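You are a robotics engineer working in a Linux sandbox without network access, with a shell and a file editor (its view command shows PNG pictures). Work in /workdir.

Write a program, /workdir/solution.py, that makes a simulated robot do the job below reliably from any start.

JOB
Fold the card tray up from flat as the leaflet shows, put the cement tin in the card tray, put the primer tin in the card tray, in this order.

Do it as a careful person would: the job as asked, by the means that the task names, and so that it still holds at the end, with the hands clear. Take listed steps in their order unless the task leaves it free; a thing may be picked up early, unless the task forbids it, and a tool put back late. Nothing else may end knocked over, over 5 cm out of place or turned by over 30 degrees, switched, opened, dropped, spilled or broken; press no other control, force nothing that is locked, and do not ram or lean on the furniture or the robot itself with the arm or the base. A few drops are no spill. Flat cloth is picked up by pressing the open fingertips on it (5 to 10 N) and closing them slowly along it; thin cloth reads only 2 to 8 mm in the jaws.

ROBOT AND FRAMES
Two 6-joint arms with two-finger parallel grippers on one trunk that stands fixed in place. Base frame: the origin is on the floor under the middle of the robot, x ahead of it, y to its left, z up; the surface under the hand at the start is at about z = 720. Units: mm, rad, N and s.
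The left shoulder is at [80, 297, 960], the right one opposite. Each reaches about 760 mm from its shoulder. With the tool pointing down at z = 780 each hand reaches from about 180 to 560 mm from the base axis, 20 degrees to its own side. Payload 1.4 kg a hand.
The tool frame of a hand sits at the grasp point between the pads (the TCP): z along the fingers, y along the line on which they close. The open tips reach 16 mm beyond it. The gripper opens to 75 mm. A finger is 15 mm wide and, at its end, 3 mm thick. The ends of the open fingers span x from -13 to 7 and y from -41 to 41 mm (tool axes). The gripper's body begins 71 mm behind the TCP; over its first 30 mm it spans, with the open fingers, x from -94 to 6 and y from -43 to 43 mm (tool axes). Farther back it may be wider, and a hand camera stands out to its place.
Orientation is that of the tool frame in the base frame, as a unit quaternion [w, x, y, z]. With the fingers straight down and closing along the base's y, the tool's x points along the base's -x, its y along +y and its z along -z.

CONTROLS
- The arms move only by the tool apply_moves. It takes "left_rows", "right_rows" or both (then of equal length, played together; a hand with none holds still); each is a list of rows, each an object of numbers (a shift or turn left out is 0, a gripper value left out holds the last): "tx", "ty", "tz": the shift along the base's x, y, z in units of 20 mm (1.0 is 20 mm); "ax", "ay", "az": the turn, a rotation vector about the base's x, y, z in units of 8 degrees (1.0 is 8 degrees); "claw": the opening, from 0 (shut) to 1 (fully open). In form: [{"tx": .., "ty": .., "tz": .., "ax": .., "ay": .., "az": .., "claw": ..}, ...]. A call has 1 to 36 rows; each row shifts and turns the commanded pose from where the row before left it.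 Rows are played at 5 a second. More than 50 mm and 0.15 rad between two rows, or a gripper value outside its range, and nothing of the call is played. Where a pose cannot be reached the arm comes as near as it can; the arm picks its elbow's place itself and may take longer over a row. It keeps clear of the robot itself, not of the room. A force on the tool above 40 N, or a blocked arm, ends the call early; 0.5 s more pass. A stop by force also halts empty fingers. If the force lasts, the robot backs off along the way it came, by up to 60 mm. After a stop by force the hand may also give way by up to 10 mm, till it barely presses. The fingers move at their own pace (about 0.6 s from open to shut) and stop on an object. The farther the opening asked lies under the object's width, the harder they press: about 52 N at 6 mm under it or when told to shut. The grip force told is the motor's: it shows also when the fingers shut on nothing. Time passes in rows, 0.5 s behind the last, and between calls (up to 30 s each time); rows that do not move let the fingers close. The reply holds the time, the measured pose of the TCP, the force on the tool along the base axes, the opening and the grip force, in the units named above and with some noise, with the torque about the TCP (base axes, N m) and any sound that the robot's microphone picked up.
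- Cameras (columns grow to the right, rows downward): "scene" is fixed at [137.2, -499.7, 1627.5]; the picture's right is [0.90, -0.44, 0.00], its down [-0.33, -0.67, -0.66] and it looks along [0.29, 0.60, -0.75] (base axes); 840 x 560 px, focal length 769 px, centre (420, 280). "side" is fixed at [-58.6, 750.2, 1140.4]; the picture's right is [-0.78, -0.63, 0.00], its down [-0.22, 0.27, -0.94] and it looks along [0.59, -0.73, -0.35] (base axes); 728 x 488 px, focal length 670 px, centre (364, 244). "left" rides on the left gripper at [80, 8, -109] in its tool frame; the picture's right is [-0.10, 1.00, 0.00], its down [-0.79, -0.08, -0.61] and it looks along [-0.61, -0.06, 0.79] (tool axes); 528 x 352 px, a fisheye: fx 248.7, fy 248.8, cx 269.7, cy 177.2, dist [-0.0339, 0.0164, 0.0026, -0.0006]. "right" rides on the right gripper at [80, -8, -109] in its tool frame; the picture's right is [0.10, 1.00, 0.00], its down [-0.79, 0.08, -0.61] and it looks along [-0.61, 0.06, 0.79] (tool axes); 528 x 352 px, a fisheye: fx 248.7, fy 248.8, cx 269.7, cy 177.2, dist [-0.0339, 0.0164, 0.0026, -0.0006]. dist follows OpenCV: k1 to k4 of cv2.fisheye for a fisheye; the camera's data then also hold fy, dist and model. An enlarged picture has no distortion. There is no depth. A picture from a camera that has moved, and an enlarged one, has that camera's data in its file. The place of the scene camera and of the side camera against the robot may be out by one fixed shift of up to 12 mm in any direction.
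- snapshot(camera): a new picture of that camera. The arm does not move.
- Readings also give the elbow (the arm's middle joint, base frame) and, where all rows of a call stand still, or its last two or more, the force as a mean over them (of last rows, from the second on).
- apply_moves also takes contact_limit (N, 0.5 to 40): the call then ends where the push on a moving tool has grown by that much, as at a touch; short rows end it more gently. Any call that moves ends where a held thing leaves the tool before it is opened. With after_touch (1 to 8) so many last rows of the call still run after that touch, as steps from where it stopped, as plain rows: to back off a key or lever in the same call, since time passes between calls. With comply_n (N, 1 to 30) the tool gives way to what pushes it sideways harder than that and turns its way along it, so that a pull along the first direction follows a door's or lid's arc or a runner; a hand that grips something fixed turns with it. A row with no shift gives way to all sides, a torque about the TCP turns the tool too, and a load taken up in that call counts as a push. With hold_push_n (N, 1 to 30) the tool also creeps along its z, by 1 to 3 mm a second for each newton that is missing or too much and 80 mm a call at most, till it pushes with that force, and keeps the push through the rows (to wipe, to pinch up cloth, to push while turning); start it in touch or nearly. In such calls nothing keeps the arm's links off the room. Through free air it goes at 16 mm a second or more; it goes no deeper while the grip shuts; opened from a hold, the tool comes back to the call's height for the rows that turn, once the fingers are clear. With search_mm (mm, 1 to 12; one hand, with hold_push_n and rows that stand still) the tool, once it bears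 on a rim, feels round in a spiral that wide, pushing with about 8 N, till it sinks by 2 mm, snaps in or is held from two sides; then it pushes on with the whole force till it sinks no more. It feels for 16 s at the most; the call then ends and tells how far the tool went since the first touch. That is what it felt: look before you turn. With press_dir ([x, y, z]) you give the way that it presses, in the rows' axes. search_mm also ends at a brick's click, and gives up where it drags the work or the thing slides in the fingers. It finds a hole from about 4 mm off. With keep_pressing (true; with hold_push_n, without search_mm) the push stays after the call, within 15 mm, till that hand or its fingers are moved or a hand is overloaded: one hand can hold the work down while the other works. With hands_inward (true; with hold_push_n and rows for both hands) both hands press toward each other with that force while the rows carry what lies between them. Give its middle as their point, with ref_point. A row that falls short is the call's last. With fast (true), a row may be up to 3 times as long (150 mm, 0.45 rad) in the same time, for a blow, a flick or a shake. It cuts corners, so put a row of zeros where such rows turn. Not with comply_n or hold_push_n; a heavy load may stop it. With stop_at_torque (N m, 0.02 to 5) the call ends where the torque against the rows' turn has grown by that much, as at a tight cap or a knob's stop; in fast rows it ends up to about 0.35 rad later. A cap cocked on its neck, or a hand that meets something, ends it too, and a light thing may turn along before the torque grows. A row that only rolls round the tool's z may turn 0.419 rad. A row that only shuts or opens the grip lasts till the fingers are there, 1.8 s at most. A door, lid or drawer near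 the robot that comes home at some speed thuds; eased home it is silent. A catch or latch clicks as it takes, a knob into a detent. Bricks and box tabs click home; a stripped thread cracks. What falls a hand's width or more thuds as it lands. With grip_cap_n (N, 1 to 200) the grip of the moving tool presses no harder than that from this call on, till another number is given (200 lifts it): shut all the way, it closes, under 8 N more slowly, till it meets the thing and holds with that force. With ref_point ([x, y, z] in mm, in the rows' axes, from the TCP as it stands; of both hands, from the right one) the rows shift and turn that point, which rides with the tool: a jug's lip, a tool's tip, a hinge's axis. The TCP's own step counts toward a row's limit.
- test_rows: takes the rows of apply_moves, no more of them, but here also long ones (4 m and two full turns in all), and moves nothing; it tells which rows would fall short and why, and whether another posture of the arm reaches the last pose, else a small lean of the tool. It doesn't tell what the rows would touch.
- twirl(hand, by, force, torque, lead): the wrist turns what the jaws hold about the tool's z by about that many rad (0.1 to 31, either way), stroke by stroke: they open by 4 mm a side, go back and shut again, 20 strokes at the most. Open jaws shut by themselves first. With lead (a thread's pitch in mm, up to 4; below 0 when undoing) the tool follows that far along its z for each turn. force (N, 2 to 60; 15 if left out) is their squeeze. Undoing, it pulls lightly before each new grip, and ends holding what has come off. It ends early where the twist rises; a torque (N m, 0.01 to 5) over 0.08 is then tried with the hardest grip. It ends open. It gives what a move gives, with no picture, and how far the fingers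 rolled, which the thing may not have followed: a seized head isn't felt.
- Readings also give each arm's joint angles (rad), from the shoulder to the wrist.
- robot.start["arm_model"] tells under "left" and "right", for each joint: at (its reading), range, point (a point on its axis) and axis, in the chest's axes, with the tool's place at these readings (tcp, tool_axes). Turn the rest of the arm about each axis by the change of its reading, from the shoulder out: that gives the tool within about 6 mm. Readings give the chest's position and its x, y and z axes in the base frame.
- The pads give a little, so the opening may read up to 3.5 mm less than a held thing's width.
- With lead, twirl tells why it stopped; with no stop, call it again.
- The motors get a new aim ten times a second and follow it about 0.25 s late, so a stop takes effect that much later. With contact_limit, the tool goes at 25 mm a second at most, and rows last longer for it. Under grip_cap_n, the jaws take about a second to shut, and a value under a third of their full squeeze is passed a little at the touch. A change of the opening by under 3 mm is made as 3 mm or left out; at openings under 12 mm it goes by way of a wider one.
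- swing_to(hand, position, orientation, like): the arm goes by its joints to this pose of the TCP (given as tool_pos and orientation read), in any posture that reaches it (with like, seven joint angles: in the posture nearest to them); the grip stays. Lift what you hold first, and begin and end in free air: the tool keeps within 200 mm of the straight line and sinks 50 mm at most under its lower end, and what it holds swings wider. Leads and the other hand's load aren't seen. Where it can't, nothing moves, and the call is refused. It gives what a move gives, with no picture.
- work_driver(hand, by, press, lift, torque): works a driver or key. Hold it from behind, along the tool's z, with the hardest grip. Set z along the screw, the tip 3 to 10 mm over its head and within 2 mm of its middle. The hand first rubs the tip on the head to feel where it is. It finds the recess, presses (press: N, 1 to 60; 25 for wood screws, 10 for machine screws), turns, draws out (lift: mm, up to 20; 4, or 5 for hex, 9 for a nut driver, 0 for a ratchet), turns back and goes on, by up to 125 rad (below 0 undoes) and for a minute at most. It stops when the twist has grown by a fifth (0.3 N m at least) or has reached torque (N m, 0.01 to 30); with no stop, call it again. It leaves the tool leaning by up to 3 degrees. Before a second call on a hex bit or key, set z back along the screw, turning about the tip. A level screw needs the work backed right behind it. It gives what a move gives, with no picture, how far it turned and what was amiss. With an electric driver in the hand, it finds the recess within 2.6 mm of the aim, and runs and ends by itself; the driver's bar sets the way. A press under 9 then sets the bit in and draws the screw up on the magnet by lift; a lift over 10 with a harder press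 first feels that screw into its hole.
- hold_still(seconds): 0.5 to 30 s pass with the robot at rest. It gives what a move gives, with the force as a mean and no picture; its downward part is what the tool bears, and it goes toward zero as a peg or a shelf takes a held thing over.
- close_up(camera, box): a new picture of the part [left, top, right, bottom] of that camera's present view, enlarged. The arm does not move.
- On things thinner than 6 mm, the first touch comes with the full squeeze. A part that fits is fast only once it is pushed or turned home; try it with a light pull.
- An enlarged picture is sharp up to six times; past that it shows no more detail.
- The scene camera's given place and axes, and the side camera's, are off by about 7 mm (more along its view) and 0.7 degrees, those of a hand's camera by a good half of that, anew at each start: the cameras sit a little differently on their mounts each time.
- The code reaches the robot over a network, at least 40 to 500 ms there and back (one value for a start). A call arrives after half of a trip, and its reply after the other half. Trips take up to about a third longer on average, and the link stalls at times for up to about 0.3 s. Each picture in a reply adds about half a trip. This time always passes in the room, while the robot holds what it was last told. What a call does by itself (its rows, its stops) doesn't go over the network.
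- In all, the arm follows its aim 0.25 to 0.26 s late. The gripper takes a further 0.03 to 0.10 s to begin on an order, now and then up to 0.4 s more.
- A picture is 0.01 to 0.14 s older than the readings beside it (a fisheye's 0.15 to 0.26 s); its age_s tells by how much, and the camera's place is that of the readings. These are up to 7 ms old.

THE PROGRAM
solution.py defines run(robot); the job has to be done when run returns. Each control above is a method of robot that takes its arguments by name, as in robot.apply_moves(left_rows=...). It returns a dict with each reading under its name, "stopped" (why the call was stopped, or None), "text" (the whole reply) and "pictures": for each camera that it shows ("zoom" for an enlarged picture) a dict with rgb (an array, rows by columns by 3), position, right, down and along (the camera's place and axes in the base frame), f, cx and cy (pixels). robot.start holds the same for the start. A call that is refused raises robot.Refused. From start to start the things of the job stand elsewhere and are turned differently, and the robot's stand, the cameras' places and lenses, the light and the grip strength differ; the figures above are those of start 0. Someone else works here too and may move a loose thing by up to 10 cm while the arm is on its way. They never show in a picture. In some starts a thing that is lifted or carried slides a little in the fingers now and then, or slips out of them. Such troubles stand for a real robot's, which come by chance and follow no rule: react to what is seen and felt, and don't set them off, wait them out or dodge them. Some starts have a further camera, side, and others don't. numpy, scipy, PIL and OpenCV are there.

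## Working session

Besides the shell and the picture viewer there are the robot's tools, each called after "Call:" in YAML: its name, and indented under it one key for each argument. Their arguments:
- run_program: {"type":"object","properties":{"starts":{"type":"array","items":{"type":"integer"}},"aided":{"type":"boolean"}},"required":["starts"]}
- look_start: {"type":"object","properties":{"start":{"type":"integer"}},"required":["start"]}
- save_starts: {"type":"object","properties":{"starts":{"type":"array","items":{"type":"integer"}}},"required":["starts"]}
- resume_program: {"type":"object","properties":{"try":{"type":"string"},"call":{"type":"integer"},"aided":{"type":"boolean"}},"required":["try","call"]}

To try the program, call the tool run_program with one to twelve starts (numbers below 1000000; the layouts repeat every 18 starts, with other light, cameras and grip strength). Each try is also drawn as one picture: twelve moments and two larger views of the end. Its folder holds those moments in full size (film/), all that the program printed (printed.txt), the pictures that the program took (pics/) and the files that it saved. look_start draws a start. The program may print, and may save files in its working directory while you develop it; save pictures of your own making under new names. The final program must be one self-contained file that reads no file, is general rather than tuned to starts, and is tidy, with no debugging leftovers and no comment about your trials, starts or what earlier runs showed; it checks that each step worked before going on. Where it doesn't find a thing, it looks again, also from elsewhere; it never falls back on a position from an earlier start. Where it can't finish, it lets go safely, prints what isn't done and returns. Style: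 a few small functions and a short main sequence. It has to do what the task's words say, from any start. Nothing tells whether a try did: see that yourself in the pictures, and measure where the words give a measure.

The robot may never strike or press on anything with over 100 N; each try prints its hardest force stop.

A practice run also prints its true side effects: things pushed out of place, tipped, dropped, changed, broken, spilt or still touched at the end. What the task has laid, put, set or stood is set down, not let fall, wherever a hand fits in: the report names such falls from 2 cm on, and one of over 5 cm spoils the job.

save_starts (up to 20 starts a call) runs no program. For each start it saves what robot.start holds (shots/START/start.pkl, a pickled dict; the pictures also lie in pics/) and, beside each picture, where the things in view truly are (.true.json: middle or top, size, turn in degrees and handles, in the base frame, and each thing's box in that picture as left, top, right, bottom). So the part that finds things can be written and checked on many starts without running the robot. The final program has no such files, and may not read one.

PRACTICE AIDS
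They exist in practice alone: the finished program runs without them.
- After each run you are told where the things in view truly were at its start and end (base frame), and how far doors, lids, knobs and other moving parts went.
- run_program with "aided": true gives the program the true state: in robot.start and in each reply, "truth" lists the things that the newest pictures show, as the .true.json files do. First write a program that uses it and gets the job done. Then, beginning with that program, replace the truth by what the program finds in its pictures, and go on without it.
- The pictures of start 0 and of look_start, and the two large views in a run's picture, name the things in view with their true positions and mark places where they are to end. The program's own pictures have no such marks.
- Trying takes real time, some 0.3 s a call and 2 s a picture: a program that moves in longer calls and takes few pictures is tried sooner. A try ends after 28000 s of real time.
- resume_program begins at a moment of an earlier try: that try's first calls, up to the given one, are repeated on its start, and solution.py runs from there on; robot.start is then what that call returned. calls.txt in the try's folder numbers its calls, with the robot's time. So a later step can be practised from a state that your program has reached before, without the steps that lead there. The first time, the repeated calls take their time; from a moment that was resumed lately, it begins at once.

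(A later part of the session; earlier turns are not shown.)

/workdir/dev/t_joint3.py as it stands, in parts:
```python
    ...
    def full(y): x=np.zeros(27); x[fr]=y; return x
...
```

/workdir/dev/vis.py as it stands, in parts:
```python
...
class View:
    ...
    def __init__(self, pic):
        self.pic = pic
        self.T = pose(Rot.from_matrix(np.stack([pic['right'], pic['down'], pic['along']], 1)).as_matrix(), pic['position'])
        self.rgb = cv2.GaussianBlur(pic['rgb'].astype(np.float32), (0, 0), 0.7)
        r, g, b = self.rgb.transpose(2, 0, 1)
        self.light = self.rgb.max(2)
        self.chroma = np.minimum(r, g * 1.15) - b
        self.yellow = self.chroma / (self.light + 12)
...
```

View /tmp/a.png

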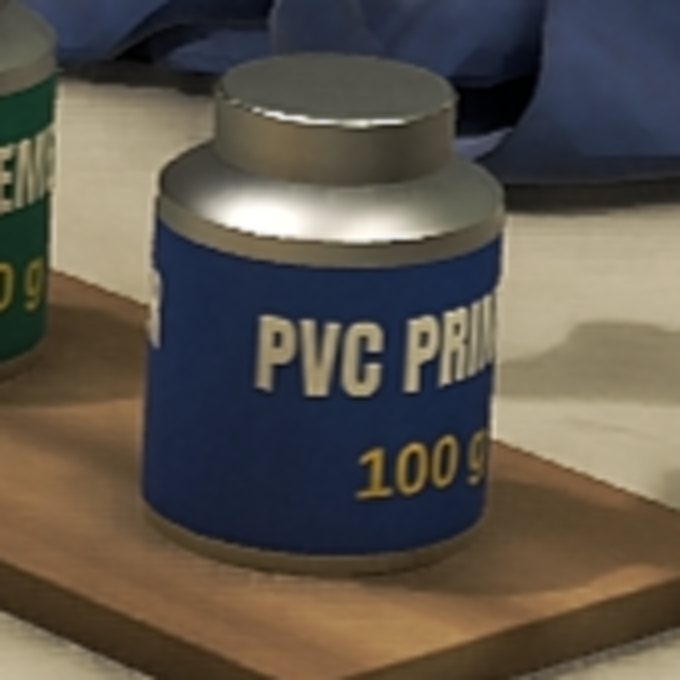

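```bash
mkdir -p /workdir/src; cd /workdir/src; cat > a_geo.py <<'EOF'
"""Fold the card tray up from flat, then stand the cement tin and the primer tin in it.

Lengths are in mm, angles in degrees. The tray's own axes are u (along it, toward the robot's left),
v (across it, toward the robot) and h (up from the counter).
"""
import cv2
import numpy as np
from scipy.spatial import ConvexHull
from scipy.spatial.transform import Rotation

X, Y, Z = np.eye(3)
TABLE, CARD, BOARD = 720.0, 2.5, 9.0


class Trouble(Exception):
    """A step did not go as planned."""


# ---------------------------------------------------------------- geometry

def unit(v):
    v = np.asarray(v, float)
    return v / (np.linalg.norm(v, axis=-1, keepdims=True) + 1e-12)


def rot(axis, angle):
    return Rotation.from_rotvec(unit(axis) * np.radians(angle)).as_matrix()


def turn_of(R):
    return np.degrees(Rotation.from_matrix(R).as_rotvec())


def axes(z, x):
    """The orientation with this z axis whose x axis lies nearest to x."""
    z = unit(z)
    x = unit(x - z * (x @ z))
    return np.stack([x, np.cross(z, x), z], 1)


def pose(R=np.eye(3), p=(0, 0, 0)):
    T = np.eye(4)
    T[:3, :3], T[:3, 3] = R, p
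    return T


def apply(T, points):
    return np.asarray(points, float) @ T[:3, :3].T + T[:3, 3]


def about(point, axis, angle):
    R = rot(axis, angle)
    return pose(R, point - R @ point)


def nudge(x):
    return pose(Rotation.from_rotvec(np.radians(x[3:6])).as_matrix(), x[:3])


def up(T, height):
    return pose(p=(0, 0, height)) @ T


def back(T, distance):
    return T @ pose(p=(0, 0, -distance))


def on_table(x, y, turn):
    return pose(rot(Z, turn), (x, y, TABLE))


# ---------------------------------------------------------------- the card

def make_panels():
    """name: (parent, point on the hinge, hinge axis, outline in the flat blank, the outline's folded sides)"""
    panels = {'floor': (None, None, None, np.array([(1, -1), (1, 1), (-1, 1), (-1, -1)]) * (108.3, 51.5), None)}
    wall = np.array([(104.8, 51.5), (104.8, 99.8), (-104.8, 99.8), (-104.8, 51.5)])
    ear = np.array([(104.8, 54.8), (147.5, 54.8), (151.5, 58.6), (151.5, 81.3), (127, 96.2), (104.8, 97.6)])
    outer = np.array([(108.3, -53), (156.3, -53), (156.3, 53), (108.3, 53)])
    top = np.array([(156.3, -48.8), (163, -48.4), (163, 48.4), (156.3, 48.8)])
    inner = np.array([(163, -48.4), (208, -45.8), (208, -10), (211, -8), (211, 8), (208, 10), (208, 45.8), (163, 48.4)])
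    for s in (1, -1):
        panels['wall', s] = ('floor', 51.5 * s * Y, s * X, wall * (1, s), (0, 2, 3))
    for e in (1, -1):
        for s in (1, -1):
            panels['ear', e, s] = (('wall', s), 104.8 * e * X, -e * Y, ear * (e, s), (5,))
        panels['outer', e] = ('floor', 108.3 * e * X, -e * Y, outer * (e, 1), (1, 3))
        panels['top', e] = (('outer', e), 156.3 * e * X, -e * Y, top * (e, 1), (1, 3))
        panels['inner', e] = (('top', e), 163 * e * X, -e * Y, inner * (e, 1), (7,))
    return panels


def make_rim(outline, folded):
    """Points along a panel's outline: their places, tangents, outward directions, and whether the side is cut."""
    corners, rows = np.c_[outline, np.zeros(len(outline))], []
    for i, (a, b) in enumerate(zip(corners, np.roll(corners, -1, 0))):
        tangent, count = unit(b - a), int(np.linalg.norm(b - a) / 4)
        outward = np.cross(tangent, Z)
        outward *= np.sign(outward @ (a - corners.mean(0)))
        rows += [(a + (b - a) * (k + 0.5) / count, tangent, outward, i not in folded) for k in range(count)]
    return [np.array(column) for column in zip(*rows)]


PANELS = make_panels()
HINGES = list(PANELS)[1:]
RIMS = {name: make_rim(*PANELS[name][3:]) for name in HINGES}
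HULLS = {name: ConvexHull(panel[3]).equations for name, panel in PANELS.items()}
FRONT, BACK = ('wall', 1), ('wall', -1)
FLAP = [('outer', 1), ('top', 1), ('inner', 1)]
FLAP_SHAPES = [(0, 0, 0), (22, 8, 4), (48, 8, 4), (48, 27, 3), (50, 57, 10), (50, 55, 33), (50, 45, 60), (90, 88, 92)]


def panel_poses(place, angles, lift=(0, 0, 0)):
    """The pose of each panel. A panel's own frame is that of the flat blank, with z = 0 inside the card."""
    poses = {'floor': up(on_table(*place), CARD / 2) @ nudge(np.r_[0, 0, lift, 0])}
    for name in HINGES:
        parent, point, axis = PANELS[name][:3]
        poses[name] = poses[parent] @ about(point, axis, angles.get(name, 0.0))
    return poses


def outlines(poses):
    """The outline of each panel in the base frame, finely divided."""
    for name, T in poses.items():
        corners = np.c_[PANELS[name][3], np.zeros(len(PANELS[name][3]))]
        yield apply(T, np.linspace(corners, np.roll(corners, -1, 0), 8, axis=1).reshape(-1, 3))


def nearest_panel(eye, points, poses, skip):
    """For the sight line through each point, the distance to the nearest other panel, the point's being 1."""
    nearest = np.full(len(points), np.inf)
    for name, T in poses.items():
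        if name != skip:
            origin, way = (eye - T[:3, 3]) @ T[:3, :3], (points - eye) @ T[:3, :3]
            s = -origin[2] / np.where(np.abs(way[:, 2]) < 1e-9, 1e-9, way[:, 2])
            spot, hull = origin[:2] + way[:, :2] * s[:, None], HULLS[name]
            inside = (spot @ hull[:, :2].T + hull[:, 2] < 0.5).all(1) & (s > 0)
            nearest = np.where(inside, np.minimum(nearest, s), nearest)
    return nearest


EOF
cat > b_vis.py <<'EOF'
# ---------------------------------------------------------------- pictures

class View:
    """A picture, balanced to the counter's white, with its lens and its pose T in the base frame."""

    def __init__(self, picture):
        self.lens = picture
        frame = np.stack([picture[key] for key in ('right', 'down', 'along')], 1)
        self.given = self.T = pose(Rotation.from_matrix(frame).as_matrix(), picture['position'])
        rgb = cv2.GaussianBlur(picture['rgb'].astype(np.float32), (0, 0), 0.7)
        grey = rgb.min(2)
        rgb *= 200 / np.median(rgb[grey >= np.percentile(grey, 80)], axis=0)
        self.red, self.green, self.blue = r, g, b = cv2.split(rgb)
        self.light = rgb.max(2)
        self.chroma = np.minimum(r, g * 1.15) - b
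        self.yellow = self.chroma / (self.light + 12)
        # 1 on card, -1 on anything else that is bright, 0 in the dark, where a hand may hide the card
        self.card = np.where(self.yellow > 0.42, 1, np.where(self.light > 100, -1, 0)).astype(np.float32)

    def pixels(self, points, T=None):
        T, lens = self.T if T is None else T, self.lens
        x, y, z = np.moveaxis((np.asarray(points, float) - T[:3, 3]) @ T[:3, :3], -1, 0)
        if lens.get('model') == 'fisheye':
            radius = np.hypot(x, y) + 1e-9
            angle = np.minimum(np.arctan2(radius, z), 2.0)
            s = angle * np.polyval([*lens['dist'][::-1], 1], angle ** 2) / radius
            return np.stack([lens['cx'] + lens['f'] * x * s, lens['cy'] + lens['fy'] * y * s], -1)
        s = lens['f'] / np.maximum(z, 1e-3)
        return np.stack([lens['cx'] + x * s, lens['cy'] + y * s], -1) - 0.5

    def normals(self, points, tangent, outward):
        """Where edges lie in the picture, and their outward normals there."""
        uv = self.pixels(points)
        normal = unit(self.pixels(points + tangent) - uv)[:, ::-1] * (1, -1)
        return uv, normal * np.sign(((self.pixels(points + outward) - uv) * normal).sum(1))[:, None]

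    def silhouette(self, poses):
        return fill(self.light.shape, [self.pixels(line) for line in outlines(poses)])


def sample(image, uv, outside=0.0):
    grid = np.clip(uv, -9, 9999).astype(np.float32).reshape(-1, uv.shape[-2], 2)
    return cv2.remap(image, grid, None, cv2.INTER_LINEAR, borderValue=outside).reshape(uv.shape[:-1])


def fill(shape, polygons):
    mask = np.zeros(shape, np.uint8)
    for polygon in polygons:
        cv2.fillPoly(mask, [np.round(np.clip(polygon, -9999, 9999)).astype(np.int32)], 1)
    return mask


def table_grid(x0, x1, y0, y1, step, z):
    x, y = np.meshgrid(np.arange(x0, x1, step), np.arange(y0, y1, step))
    return np.stack([x, y, np.full(x.shape, z)], -1)


def steepest_fall(image, uv, normal, reach):
    """Along each normal, the place where the image falls most steeply, and the size of that fall."""
    steps = np.arange(-reach - 1.5, reach + 1.6, 0.5)
    line = sample(image, uv[:, None] + normal[:, None] * steps[:, None], np.nan)
    fall, steps = np.nan_to_num(line[:, :-4] - line[:, 4:]), steps[2:-2]
    best = (fall * np.exp(-0.5 * (steps / (reach + 1)) ** 2))[:, 1:-1].argmax(1) + 1
    a, b, c = (fall[np.arange(len(uv)), best + k] for k in (-1, 0, 1))
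    offset = steps[best] + 0.5 * np.clip(0.5 * (a - c) / np.minimum(a - 2 * b + c, -1e-6), -1, 1)
    return uv + normal * offset[:, None], b


def rim_matches(view, poses, reach):
    """For each panel: visible points of its outline, the edges that the picture shows for them, their normals."""
    eye, matches = view.T[:3, 3], []
    for name, (spot, tangent, outward, cut) in RIMS.items():
        T = poses[name]
        R, sight = T[:3, :3], (eye - apply(T, spot)) @ T[:3, :3]
        far, sight = np.linalg.norm(sight, axis=1), unit(sight)
        facing, pixel = (sight * outward).sum(1), far / view.lens['f']
        side = np.where(cut[:, None], Z * np.sign(sight[:, 2:]), unit(outward - sight * facing[:, None]))
        local, cut_width = spot + side * CARD / 2, np.maximum(CARD * facing / pixel, 0) * cut
        points, outward = apply(T, local), outward @ R.T
        ok = (np.abs(sight[:, 2]) > 0.15) & ((points - eye) @ view.T[:3, 2] > 0.3 * far)
        ok &= nearest_panel(eye, points, poses, name) > 1 - 1.5 / far
        beside = points + outward * np.maximum(2.5 * pixel, 3)[:, None]
        ok &= (cut_width > 1.5) | np.isinf(nearest_panel(eye, beside, poses, name))
        if ok.any():
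            uv, normal = view.normals(points[ok], tangent[ok] @ R.T, outward[ok])
            edge, fall = steepest_fall(view.chroma, uv, normal, reach)
            within, beyond = edge - 2.5 * normal, edge + normal * (cut_width[ok, None] + 3.5)
            good = (sample(view.yellow, within) > 0.38) & (fall > 0.2 * sample(view.chroma, within))
            good &= sample(view.light, beyond) > 0.45 * sample(view.light, within)
            matches.append((name, local[ok][good], edge[good], normal[good]))
    return matches


def agreement(view, poses):
    """How well the picture bears out the card's outline, from -1 to 1."""
    mask = view.silhouette(poses)
    wide, narrow = np.ones((21, 21)), np.ones((5, 5))
    inside = cv2.erode(mask, narrow) > cv2.erode(mask, wide)
    outside = cv2.dilate(mask, wide) > cv2.dilate(mask, narrow)
    votes = np.r_[view.card[inside], -view.card[outside]]
    return votes.sum() / (np.abs(votes).sum() + 100)


def flute_score(view, poses, name):
    """How much of a panel's upper cut edge falls on the dark flutes that show in cut corrugated card."""
    spot, _, outward, cut = RIMS[name]
    points = apply(poses[name], spot)
    sight = unit(view.T[:3, 3] - points)
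    points = points[cut & ((sight * (outward @ poses[name][:3, :3].T)).sum(1) > 0.3)]
    closed = cv2.morphologyEx(view.light, cv2.MORPH_CLOSE, np.ones((7, 7)))
    flutes = cv2.GaussianBlur(1 - view.light / (closed + 1), (0, 0), 1.5)
    return sample(flutes, view.pixels(np.r_[points, [view.T[:3, 3] - view.T[:3, 2]]])).sum()


def search_card(views, place, angles, turns, step=5.0):
    """The rough place (x, y, turn) at which the card, folded by these angles, best covers what looks like card."""
    grid, half, best = table_grid(100, 900, -400, 850, step, TABLE), int(260 / step), (-np.inf,)
    seen = [sample(view.card, view.pixels(grid)) for view in views]
    for turn in turns:
        lines, score = list(outlines(panel_poses((*place[:2], turn), angles))), 0
        for view, card in zip(views, seen):
            eye = view.T[:3, 3]
            cast = [eye + (line - eye) * (eye[2] - TABLE) / (eye[2] - line[:, 2:]) for line in lines]
            shape = fill((2 * half + 1,) * 2, [(line[:, :2] - place[:2]) / step + half for line in cast])
            kernel = 2 * shape.astype(np.float32) - cv2.dilate(shape, np.ones((7, 7)))
            score = score + cv2.filter2D(card, -1, kernel / np.abs(kernel).sum(), borderType=cv2.BORDER_CONSTANT)
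        _, top, _, (i, j) = cv2.minMaxLoc(score)
        best = max(best, (top, *grid[j, i, :2], turn))
    return np.array(best[1:])


def find_counter_edge(view, near):
    """The x of the counter's front edge before the place near, and the edge's contrast."""
    grid, best = table_grid(-300, -60, -180, 181, 1.0, 0)[::10], (-np.inf, 0)
    for turn in np.arange(-8, 8.1, 0.25):
        points = apply(on_table(*near[:2], turn), grid)
        light = np.log(sample(view.light, view.pixels(points), np.nan) + 10)
        rise = np.nan_to_num(light[:, 6:] - light[:, :-6]) + np.nan_to_num(light[:, 4:-2] - light[:, 2:-4])
        score = np.percentile(rise, 35, axis=0)
        best = max(best, (score.max(), points[len(points) // 2, score.argmax() + 3, 0]))
    return best[1], best[0]


def finger_outline(opening):
    """Points, tangents and outward directions of the open fingers' silhouette, in tool axes."""
    y = opening / 2 + 0.57
    parts = [((6.1, y + 2.9, 13), (6.1, y + 5.0, 0), 6, Y), ((6.1, y + 5.0, 0), (6.1, y + 8.3, -15), 6, Y),
             ((6.1, y + 8.3, -15), (6.1, y + 19.1, -40), 8, Y), ((-9.5, y, 13), (-33, y, -20), 14, -Y),
             ((6.1, y + 0.9, 15.3), (6.1, y + 1.9, 15.3), 4, Z)]
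    rows = [np.array([a + np.subtract(b, a) * (k + 0.5) / count, unit(np.subtract(b, a)), outward]) * (1, side, 1)
            for side in (1, -1) for a, b, count, outward in parts for k in range(count)]
    return np.array(rows).transpose(1, 0, 2)


def fit_mount(view, tool, opening):
    """A hand camera's true pose in tool axes, from where it sees the open fingers."""
    mount, x = np.linalg.inv(tool) @ view.T, np.zeros(6)
    points, tangent, outward = finger_outline(opening)
    prior = np.diag(np.array([3, 3, 4.5, 0.2, 0.2, 0.2]) ** -2.0)
    for reach in (14, 10, 6, 3, 2):
        view.T = mount @ nudge(x)
        uv, normal = view.normals(points, tangent, outward)
        edge, fall = steepest_fall(-view.light, uv, normal, reach)
        for _ in range(3):
            misses = np.array([((view.pixels(points, mount @ nudge(x + d)) - edge) * normal).sum(1)[fall > 15]
                               for d in 0.01 * np.eye(7, 6, -1)])
            H, g = robust_terms(misses[0], (misses[1:] - misses[0]).T / 0.01, reach / 3)
            x -= np.linalg.solve(H + prior, g + prior @ x)
    return mount @ nudge(x)


def robust_terms(miss, jacobian, scale):
    """The Gauss-Newton matrix and gradient, with little weight on misses well over scale."""
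    weight = 1 / (1 + (miss / scale) ** 2) / max(scale, 1.2) ** 2
    return jacobian.T @ (jacobian * weight[:, None]), jacobian.T @ (weight * miss)


def label_colour(view, tin):
    """From 0 to 1: how much each pixel looks like this tin's label, green for cement and blue for primer."""
    lead = view.green - np.maximum(view.red, view.blue) if tin == 'cement' else view.blue - np.maximum(view.red, view.green)
    return np.clip(lead / (view.light + 10) * (8 if tin == 'cement' else 5) - 0.4, 0, 1)


def tin_scores(view, colour, feet):
    """For a tin standing at each of these places: the colour on its label, less that right around the label."""
    toward = unit((view.T[:3, 3] - feet) * (1, 1, 0))[..., None, :]

    def mean_at(spots):
        radius, angle, height = np.array(spots, float).T[:, :, None]
        offset = radius * (toward * np.cos(np.radians(angle)) + np.cross(Z, toward) * np.sin(np.radians(angle)))
        return sample(colour, view.pixels(feet[..., None, :] + offset + height * Z)).mean(-1)
    label = [(26, angle, height) for angle in (-72, -45, -15, 15, 45, 72) for height in (6, 16, 26, 47)]
    around = [(30, angle, height) for angle in (-85, 85) for height in (6, 20, 34, 47)]
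    around += [(radius, angle, height) for angle in (-50, -15, 15, 50) for radius, height in ((27, 0), (25, 55))]
    return mean_at(label) - mean_at(around + [(0, 0, 70)] * 4)


def find_tin(view, tin, area, floor):
    """The foot of the tin that stands at the height floor within area (x0, x1, y0, y1), and a score up to 1."""
    colour = label_colour(view, tin)
    for step in (5.0, 1.0):
        feet = table_grid(*area, step, floor).reshape(-1, 3)
        scores = tin_scores(view, colour, feet)
        foot = feet[scores > scores.max() - 0.03]
        foot = foot[np.linalg.norm(foot - feet[scores.argmax()], axis=1) < 10].mean(0)
        area = around(foot, 10)
    return foot, scores.max()


def around(point, half):
    return point[0] - half, point[0] + half, point[1] - half, point[1] + half


EOF
cat > c_arm.py <<'EOF'
# ---------------------------------------------------------------- the arms

TIP = pose(p=(0, 0, 16))
STIFFNESS = np.array([80, 80, 80, 10, 10, 10.0])  # of the joints, in N m per rad
JOINTS = [0, 1, 3, 4, 5, 6]  # the readings of the six joints that move


class Chain:
    """Forward and inverse kinematics of one arm."""

    def __init__(self, start, name):
        model, chest = start['arm_model'][name], np.array(start['chest position'])
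        self.at, self.limits = np.array(model['at'])[JOINTS], np.array(model['range'])[JOINTS]
        self.points, self.axes = np.array(model['point'])[JOINTS] + chest, unit(np.array(model['axis'])[JOINTS])
        self.tool = pose(Rotation.from_matrix(np.array(model['tool_axes']).T).as_matrix(), model['tcp'] + chest)

    def forward(self, q):
        """The tool's pose, and each joint's axis and a point on it."""
        T, directions, points = np.eye(4), [], []
        turns = Rotation.from_rotvec(self.axes * (q - self.at)[:, None]).as_matrix()
        for turn, axis, point in zip(turns, self.axes, self.points):
            directions.append(T[:3, :3] @ axis)
            points.append(apply(T, point))
            T = T @ pose(turn, point - turn @ point)
        return T @ self.tool, np.array(directions), np.array(points)

    def inverse(self, goal, q, offset):
        """The joint angles near q that reach goal, within the limits shifted by offset; None if there are none."""
        for _ in range(60):
            T, directions, points = self.forward(q)
            miss = np.r_[(goal - T)[:3, 3] / 200, np.radians(turn_of(goal[:3, :3] @ T[:3, :3].T))]
            if np.abs(miss).max() < 2e-4:
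                return q
            J = np.r_[np.cross(directions, T[:3, 3] - points).T / 200, directions.T]
            step = np.linalg.solve(J.T @ J + 2e-4 * np.eye(6), J.T @ miss)
            q = np.clip(q + step * min(1, 0.4 / np.abs(step).max()), *(self.limits.T + offset + [[0.03], [-0.03]]))
        return None


class Hand:
    """One arm. It takes and gives true poses of the fingertips' middle, allowing for the errors of its readings."""

    def __init__(self, world, name):
        self.world, self.name, self.chain = world, name, Chain(world.reply, name)
        self.command, self.seen_at, self.holding = self.read(), self.joints(), 0.0
        self.mount = fit_mount(View(world.reply['pictures'][name]), self.read(), self.get('opening'))

    def get(self, key):
        return self.world.reply[f'{self.name}_{key}']

    def joints(self):
        return np.array(self.get('joint angles'))[JOINTS]

    def read(self):
        return pose(Rotation.from_quat(np.roll(self.get('orientation'), -1)).as_matrix(), self.get('tool_pos'))

    def tool(self, error):
        true = pose(p=error[6:]) @ self.chain.forward(self.joints() + np.radians(error[:6]))[0]
        return true @ np.linalg.inv(self.chain.forward(self.joints())[0]) @ self.read()

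    def tip(self):
        return self.tool(self.world.x[ERROR[self.name]]) @ TIP

    def solve(self, tips, push=(0, 0, 0)):
        """The joint readings to ask for so that the fingertips pass these poses, pushing with the force push."""
        error = self.world.x[ERROR[self.name]]
        offset, shift = np.radians(error[:6]), pose(p=-error[6:])
        q, commands = self.joints() + offset, []
        for tip in tips:
            goal = shift @ tip @ np.linalg.inv(TIP)
            q = self.chain.inverse(goal, q, offset)
            if q is None and not commands:
                q = self.chain.inverse(goal, self.chain.at * (1, 1, 1, 1, 1, 0), offset)
            if q is None:
                raise Trouble(f'the {self.name} hand cannot reach {tip[:3, 3].round()}')
            directions, points = self.chain.forward(q)[1:]
            commands.append(q - offset + np.cross(directions, (shift @ tip)[:3, 3] - points) @ push / 1000 / STIFFNESS)
        return commands

    def reaches(self, *tips):
        try:
            return bool(self.solve(tips))
        except Trouble:
            return False

    def rows_to(self, goal, step, angle):
        shift, turn = (goal - self.command)[:3, 3], turn_of(goal[:3, :3] @ self.command[:3, :3].T)
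        count = int(np.ceil(max(1, np.linalg.norm(shift) / step, np.linalg.norm(turn) / angle)))
        self.command = goal
        return [dict(zip(('tx', 'ty', 'tz', 'ax', 'ay', 'az'), (np.r_[shift / 20, turn / 8] / count).tolist()))] * count

    def rows(self, joints, step, angle):
        return [row for q in joints for row in self.rows_to(self.chain.forward(q)[0], step, angle)]

    def play(self, rows, opening=None, rest=0, **options):
        """Play rows. A stop, a pose out of reach and a lost grip are troubles; card that yields to the jaws is not."""
        if opening is not None:
            rows = [dict(rows[0], claw=opening / 75)] + rows[1:]
        rows, hands = rows + [{}] * rest, self.world.hands.values()
        for first in range(0, len(rows), 36):
            reply = self.world.call('apply_moves', **{self.name + '_rows': rows[first:first + 36]}, **options)
            short = 'out of reach' in reply['text']
            for hand in hands if reply['stopped'] else [self] * short:
                hand.command = hand.read()
            if any(hand.get('opening') < 0.5 * hand.holding for hand in hands):
                raise Trouble('the grip was lost')
            if short or reply['stopped'] and 'left the tool' not in reply['stopped']:
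                raise Trouble(reply['stopped'] or f'the {self.name} hand fell short')
            if reply['stopped']:
                return

    def move(self, *tips, opening=None, rest=0, step=25, angle=7, push=(0, 0, 0)):
        self.play(self.rows(self.solve(tips, push), step, angle), opening, rest)

    def travel(self, tip, opening=None, rest=2):
        """Go to tip through free air, with all joints turning evenly."""
        now, goal = self.joints(), self.solve([tip])[0]
        self.play(self.rows(np.linspace(now, goal, 2 + int(np.abs(goal - now).max() / 0.1))[1:], 40, 8.4), opening, rest)

    def settle(self, tip):
        """Go to tip in free air, and make up for the sag and friction of the joints."""
        self.move(tip, step=15, rest=1)
        goal, self.command = self.command, self.read()
        self.play(self.rows_to(goal, 10, 5), rest=1)

    def squeeze(self, force):
        self.play([{}], opening=0, rest=2, grip_cap_n=force)

    def pinch(self, width, force=60):
        """Shut the jaws, and check that they hold something about this thick."""
        self.squeeze(force)
        if abs(self.get('opening') - width) > 1.1 + 0.08 * width:
            raise Trouble(f'the {self.name} jaws read {self.get("opening")} mm, not {width}')
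        self.holding = width

    def let_go(self, opening=36, rise=25):
        """Take the load off the arm, open the jaws, and draw back along the fingers."""
        tip, self.holding = self.tip(), 0.0
        self.move(tip, opening=(opening + self.get('opening')) / 2, rest=2)
        self.move(back(tip, 20), back(tip, 35), up(back(tip, 50), rise), opening=opening, step=15)


# ---------------------------------------------------------------- what is known

PLACE, LIFT, ANGLES = slice(0, 3), slice(3, 6), slice(6, 18)
ERROR = {'left': slice(18, 27), 'right': slice(27, 36), 'scene': slice(36, 42), 'side': slice(42, 48)}
NEAR, WIDE = (12, 8, 5, 3, 2), (30, 20, 12, 8, 5, 3, 2)  # how far from the expected edges to look, in pixels


class World:
    """The card's place and hinge angles and the errors of arms and cameras, as a mean x and a covariance."""

    def __init__(self, robot):
        self.robot, self.reply, self.edge, self.clicks, self.tins = robot, robot.start, None, 0, {}
        arm, camera = [1.0, 1.5, 1.5, 4, 3, 3, 12, 12, 8], [8, 8, 8, 0.5, 0.5, 0.5]
        self.x = np.r_[450, 250, 90, np.zeros(45)]
        self.cov = np.diag(np.r_[30, 30, 10, np.full(15, 0.01), arm, arm, camera, camera] ** 2)
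        self.hands = {name: Hand(self, name) for name in ('left', 'right')}
        self.left, self.right = self.hands.values()
        self.fixed = [name for name in ('scene', 'side') if name in robot.start['pictures']]

    def call(self, control, **arguments):
        reply = getattr(self.robot, control)(**arguments)
        self.reply = reply if 'left_tool_pos' in reply else self.reply
        self.clicks += 'click' in reply['text']
        return reply

    def frame(self):
        return on_table(*self.x[PLACE])

    def angles(self, x=None):
        return dict(zip(HINGES, (self.x if x is None else x)[ANGLES]))

    def angle(self, hinge):
        return self.angles()[hinge]

    def poses(self, x=None, changed=()):
        x = self.x if x is None else x
        return panel_poses(x[PLACE], {**self.angles(x), **dict(changed)}, x[LIFT])

    def reset(self, part, value, sigma):
        index = np.arange(len(self.x))[part]
        self.x[index] = value
        self.cov[index, :] = self.cov[:, index] = 0
        self.cov[index, index] = np.square(sigma)

    def expect(self, hinge, angle, sigma=3):
        self.reset([ANGLES.start + HINGES.index(hinge)], angle, sigma)

    def loosen(self, shift, turn):
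        self.cov[PLACE, PLACE] += np.diag(np.square([shift, shift, turn]))

    def flip(self):
        """Name the card's parts anew after it has been turned round."""
        order = np.arange(len(self.x))
        order[ANGLES] = [ANGLES.start + HINGES.index((name[0], *(-k for k in name[1:]))) for name in HINGES]
        self.x, self.cov = self.x[order], self.cov[np.ix_(order, order)]
        self.x[2] = (self.x[2] + 270) % 360 - 90

    def camera(self, name, view, x):
        if name in self.hands:
            return self.hands[name].tool(x[ERROR[name]]) @ self.hands[name].mount
        return view.given @ nudge(x[ERROR[name]])

    def view(self, name):
        view = View(self.call('snapshot', camera=name)['pictures'][name])
        view.T = self.camera(name, view, self.x)
        return view

    def fit(self, name, view, reaches):
        """Fit everything to the card's edges in a view of the camera name."""
        if name in self.hands:
            hand = self.hands[name]
            moved, hand.seen_at = min(1.0, 0.1 + np.linalg.norm(hand.joints() - hand.seen_at)), hand.joints()
            self.cov[ERROR[name], ERROR[name]] += np.diag([0.04] * 6 + [1.0] * 3) * moved
        x, prior, steps = self.x.copy(), np.linalg.inv(self.cov), 0.01 * np.eye(len(self.x))
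        view.T = self.camera(name, view, x)
        for reach in reaches:
            matches = rim_matches(view, self.poses(x), reach)
            if not matches:
                return
            edge, normal = (np.concatenate([match[k] for match in matches]) for k in (2, 3))

            def misses(poses, T):
                points = np.concatenate([apply(poses[panel], local) for panel, local, _, _ in matches])
                return ((view.pixels(points, T) - edge) * normal).sum(1)
            for _ in range(2):
                poses, jacobian = self.poses(x), np.zeros((len(edge), len(x)))
                miss = misses(poses, view.T)
                for i in range(ANGLES.stop):
                    jacobian[:, i] = (misses(self.poses(x + steps[i]), view.T) - miss) / 0.01
                for i in range(len(x))[ERROR[name]]:
                    jacobian[:, i] = (misses(poses, self.camera(name, view, x + steps[i])) - miss) / 0.01
                H, g = robust_terms(miss, jacobian, reach / 3)
                x = x - np.linalg.solve(prior + H, prior @ (x - self.x) + g)
                view.T = self.camera(name, view, x)
        self.x, self.cov = x, np.linalg.inv(prior + H)

    def measure(self, view, hinge):
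        """Find the angle of a long wall or an ear, or the shape of the left flap, with no guess to start from."""
        if hinge in FLAP:
            shape = max(FLAP_SHAPES, key=lambda s: (view.card * view.silhouette(self.poses(changed=zip(FLAP, s)))).sum())
            for part, angle in zip(FLAP, shape):
                self.expect(part, angle, 5 if 0 < shape[0] < 90 else 1)
        else:
            self.expect(hinge, max(range(0, 104, 2), key=lambda a: flute_score(view, self.poses(changed={hinge: a}), hinge)))

    def look(self, name, reaches=NEAR, measure=()):
        """Take a picture and fit the card to it. It is a trouble if the card is not about where it should be."""
        before, view = (self.x.copy(), self.cov.copy()), self.view(name)
        self.fit(name, view, reaches)
        for hinge in measure:
            self.measure(view, hinge)
        if measure:
            self.fit(name, view, (3, 2))
        if agreement(view, self.poses()) < 0.5:
            self.x, self.cov = before
            raise Trouble('the card is not where it was')
        return view


EOF
```

```text
(no output)
```

```bash
cd /workdir; ls; ls src dev
```

```text
__pycache__
dev
pics
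runs
shots
solution.py
src
start0
dev:
act.py
dbg.py
e1.py
e10.py
e11.py
e12.py
e13.py
e14.py
e15.py
e16.py
e17.py
e18.py
e19.py
e2.py
e20.py
e21.py
e22.py
e23.py
e24.py
e25.py
e26.py
e27.py
e28.py
e29.py
e3.py
e4.py
e5.py
e6.py
e7.py
e8.py
e9.py
j14.pkl
kin.py
lib.py
lib0.py
m.py
mk.sh
off.py
ov0.png
ov1.png
ov2.png
overview.py
p_scene.png
p_side.png
rect.py
t.png
t_edge.py
t_fing.py
t_flat.py
t_joint.py
t_joint2.py
t_joint3.py
t_path.py
t_path2.py
t_plat.py
t_reach.py
t_reach2.py
t_tin0.py
t_top.py
t_v.py
vis.py
world.py

src:
a_geo.py
b_vis.py
c_arm.py
```

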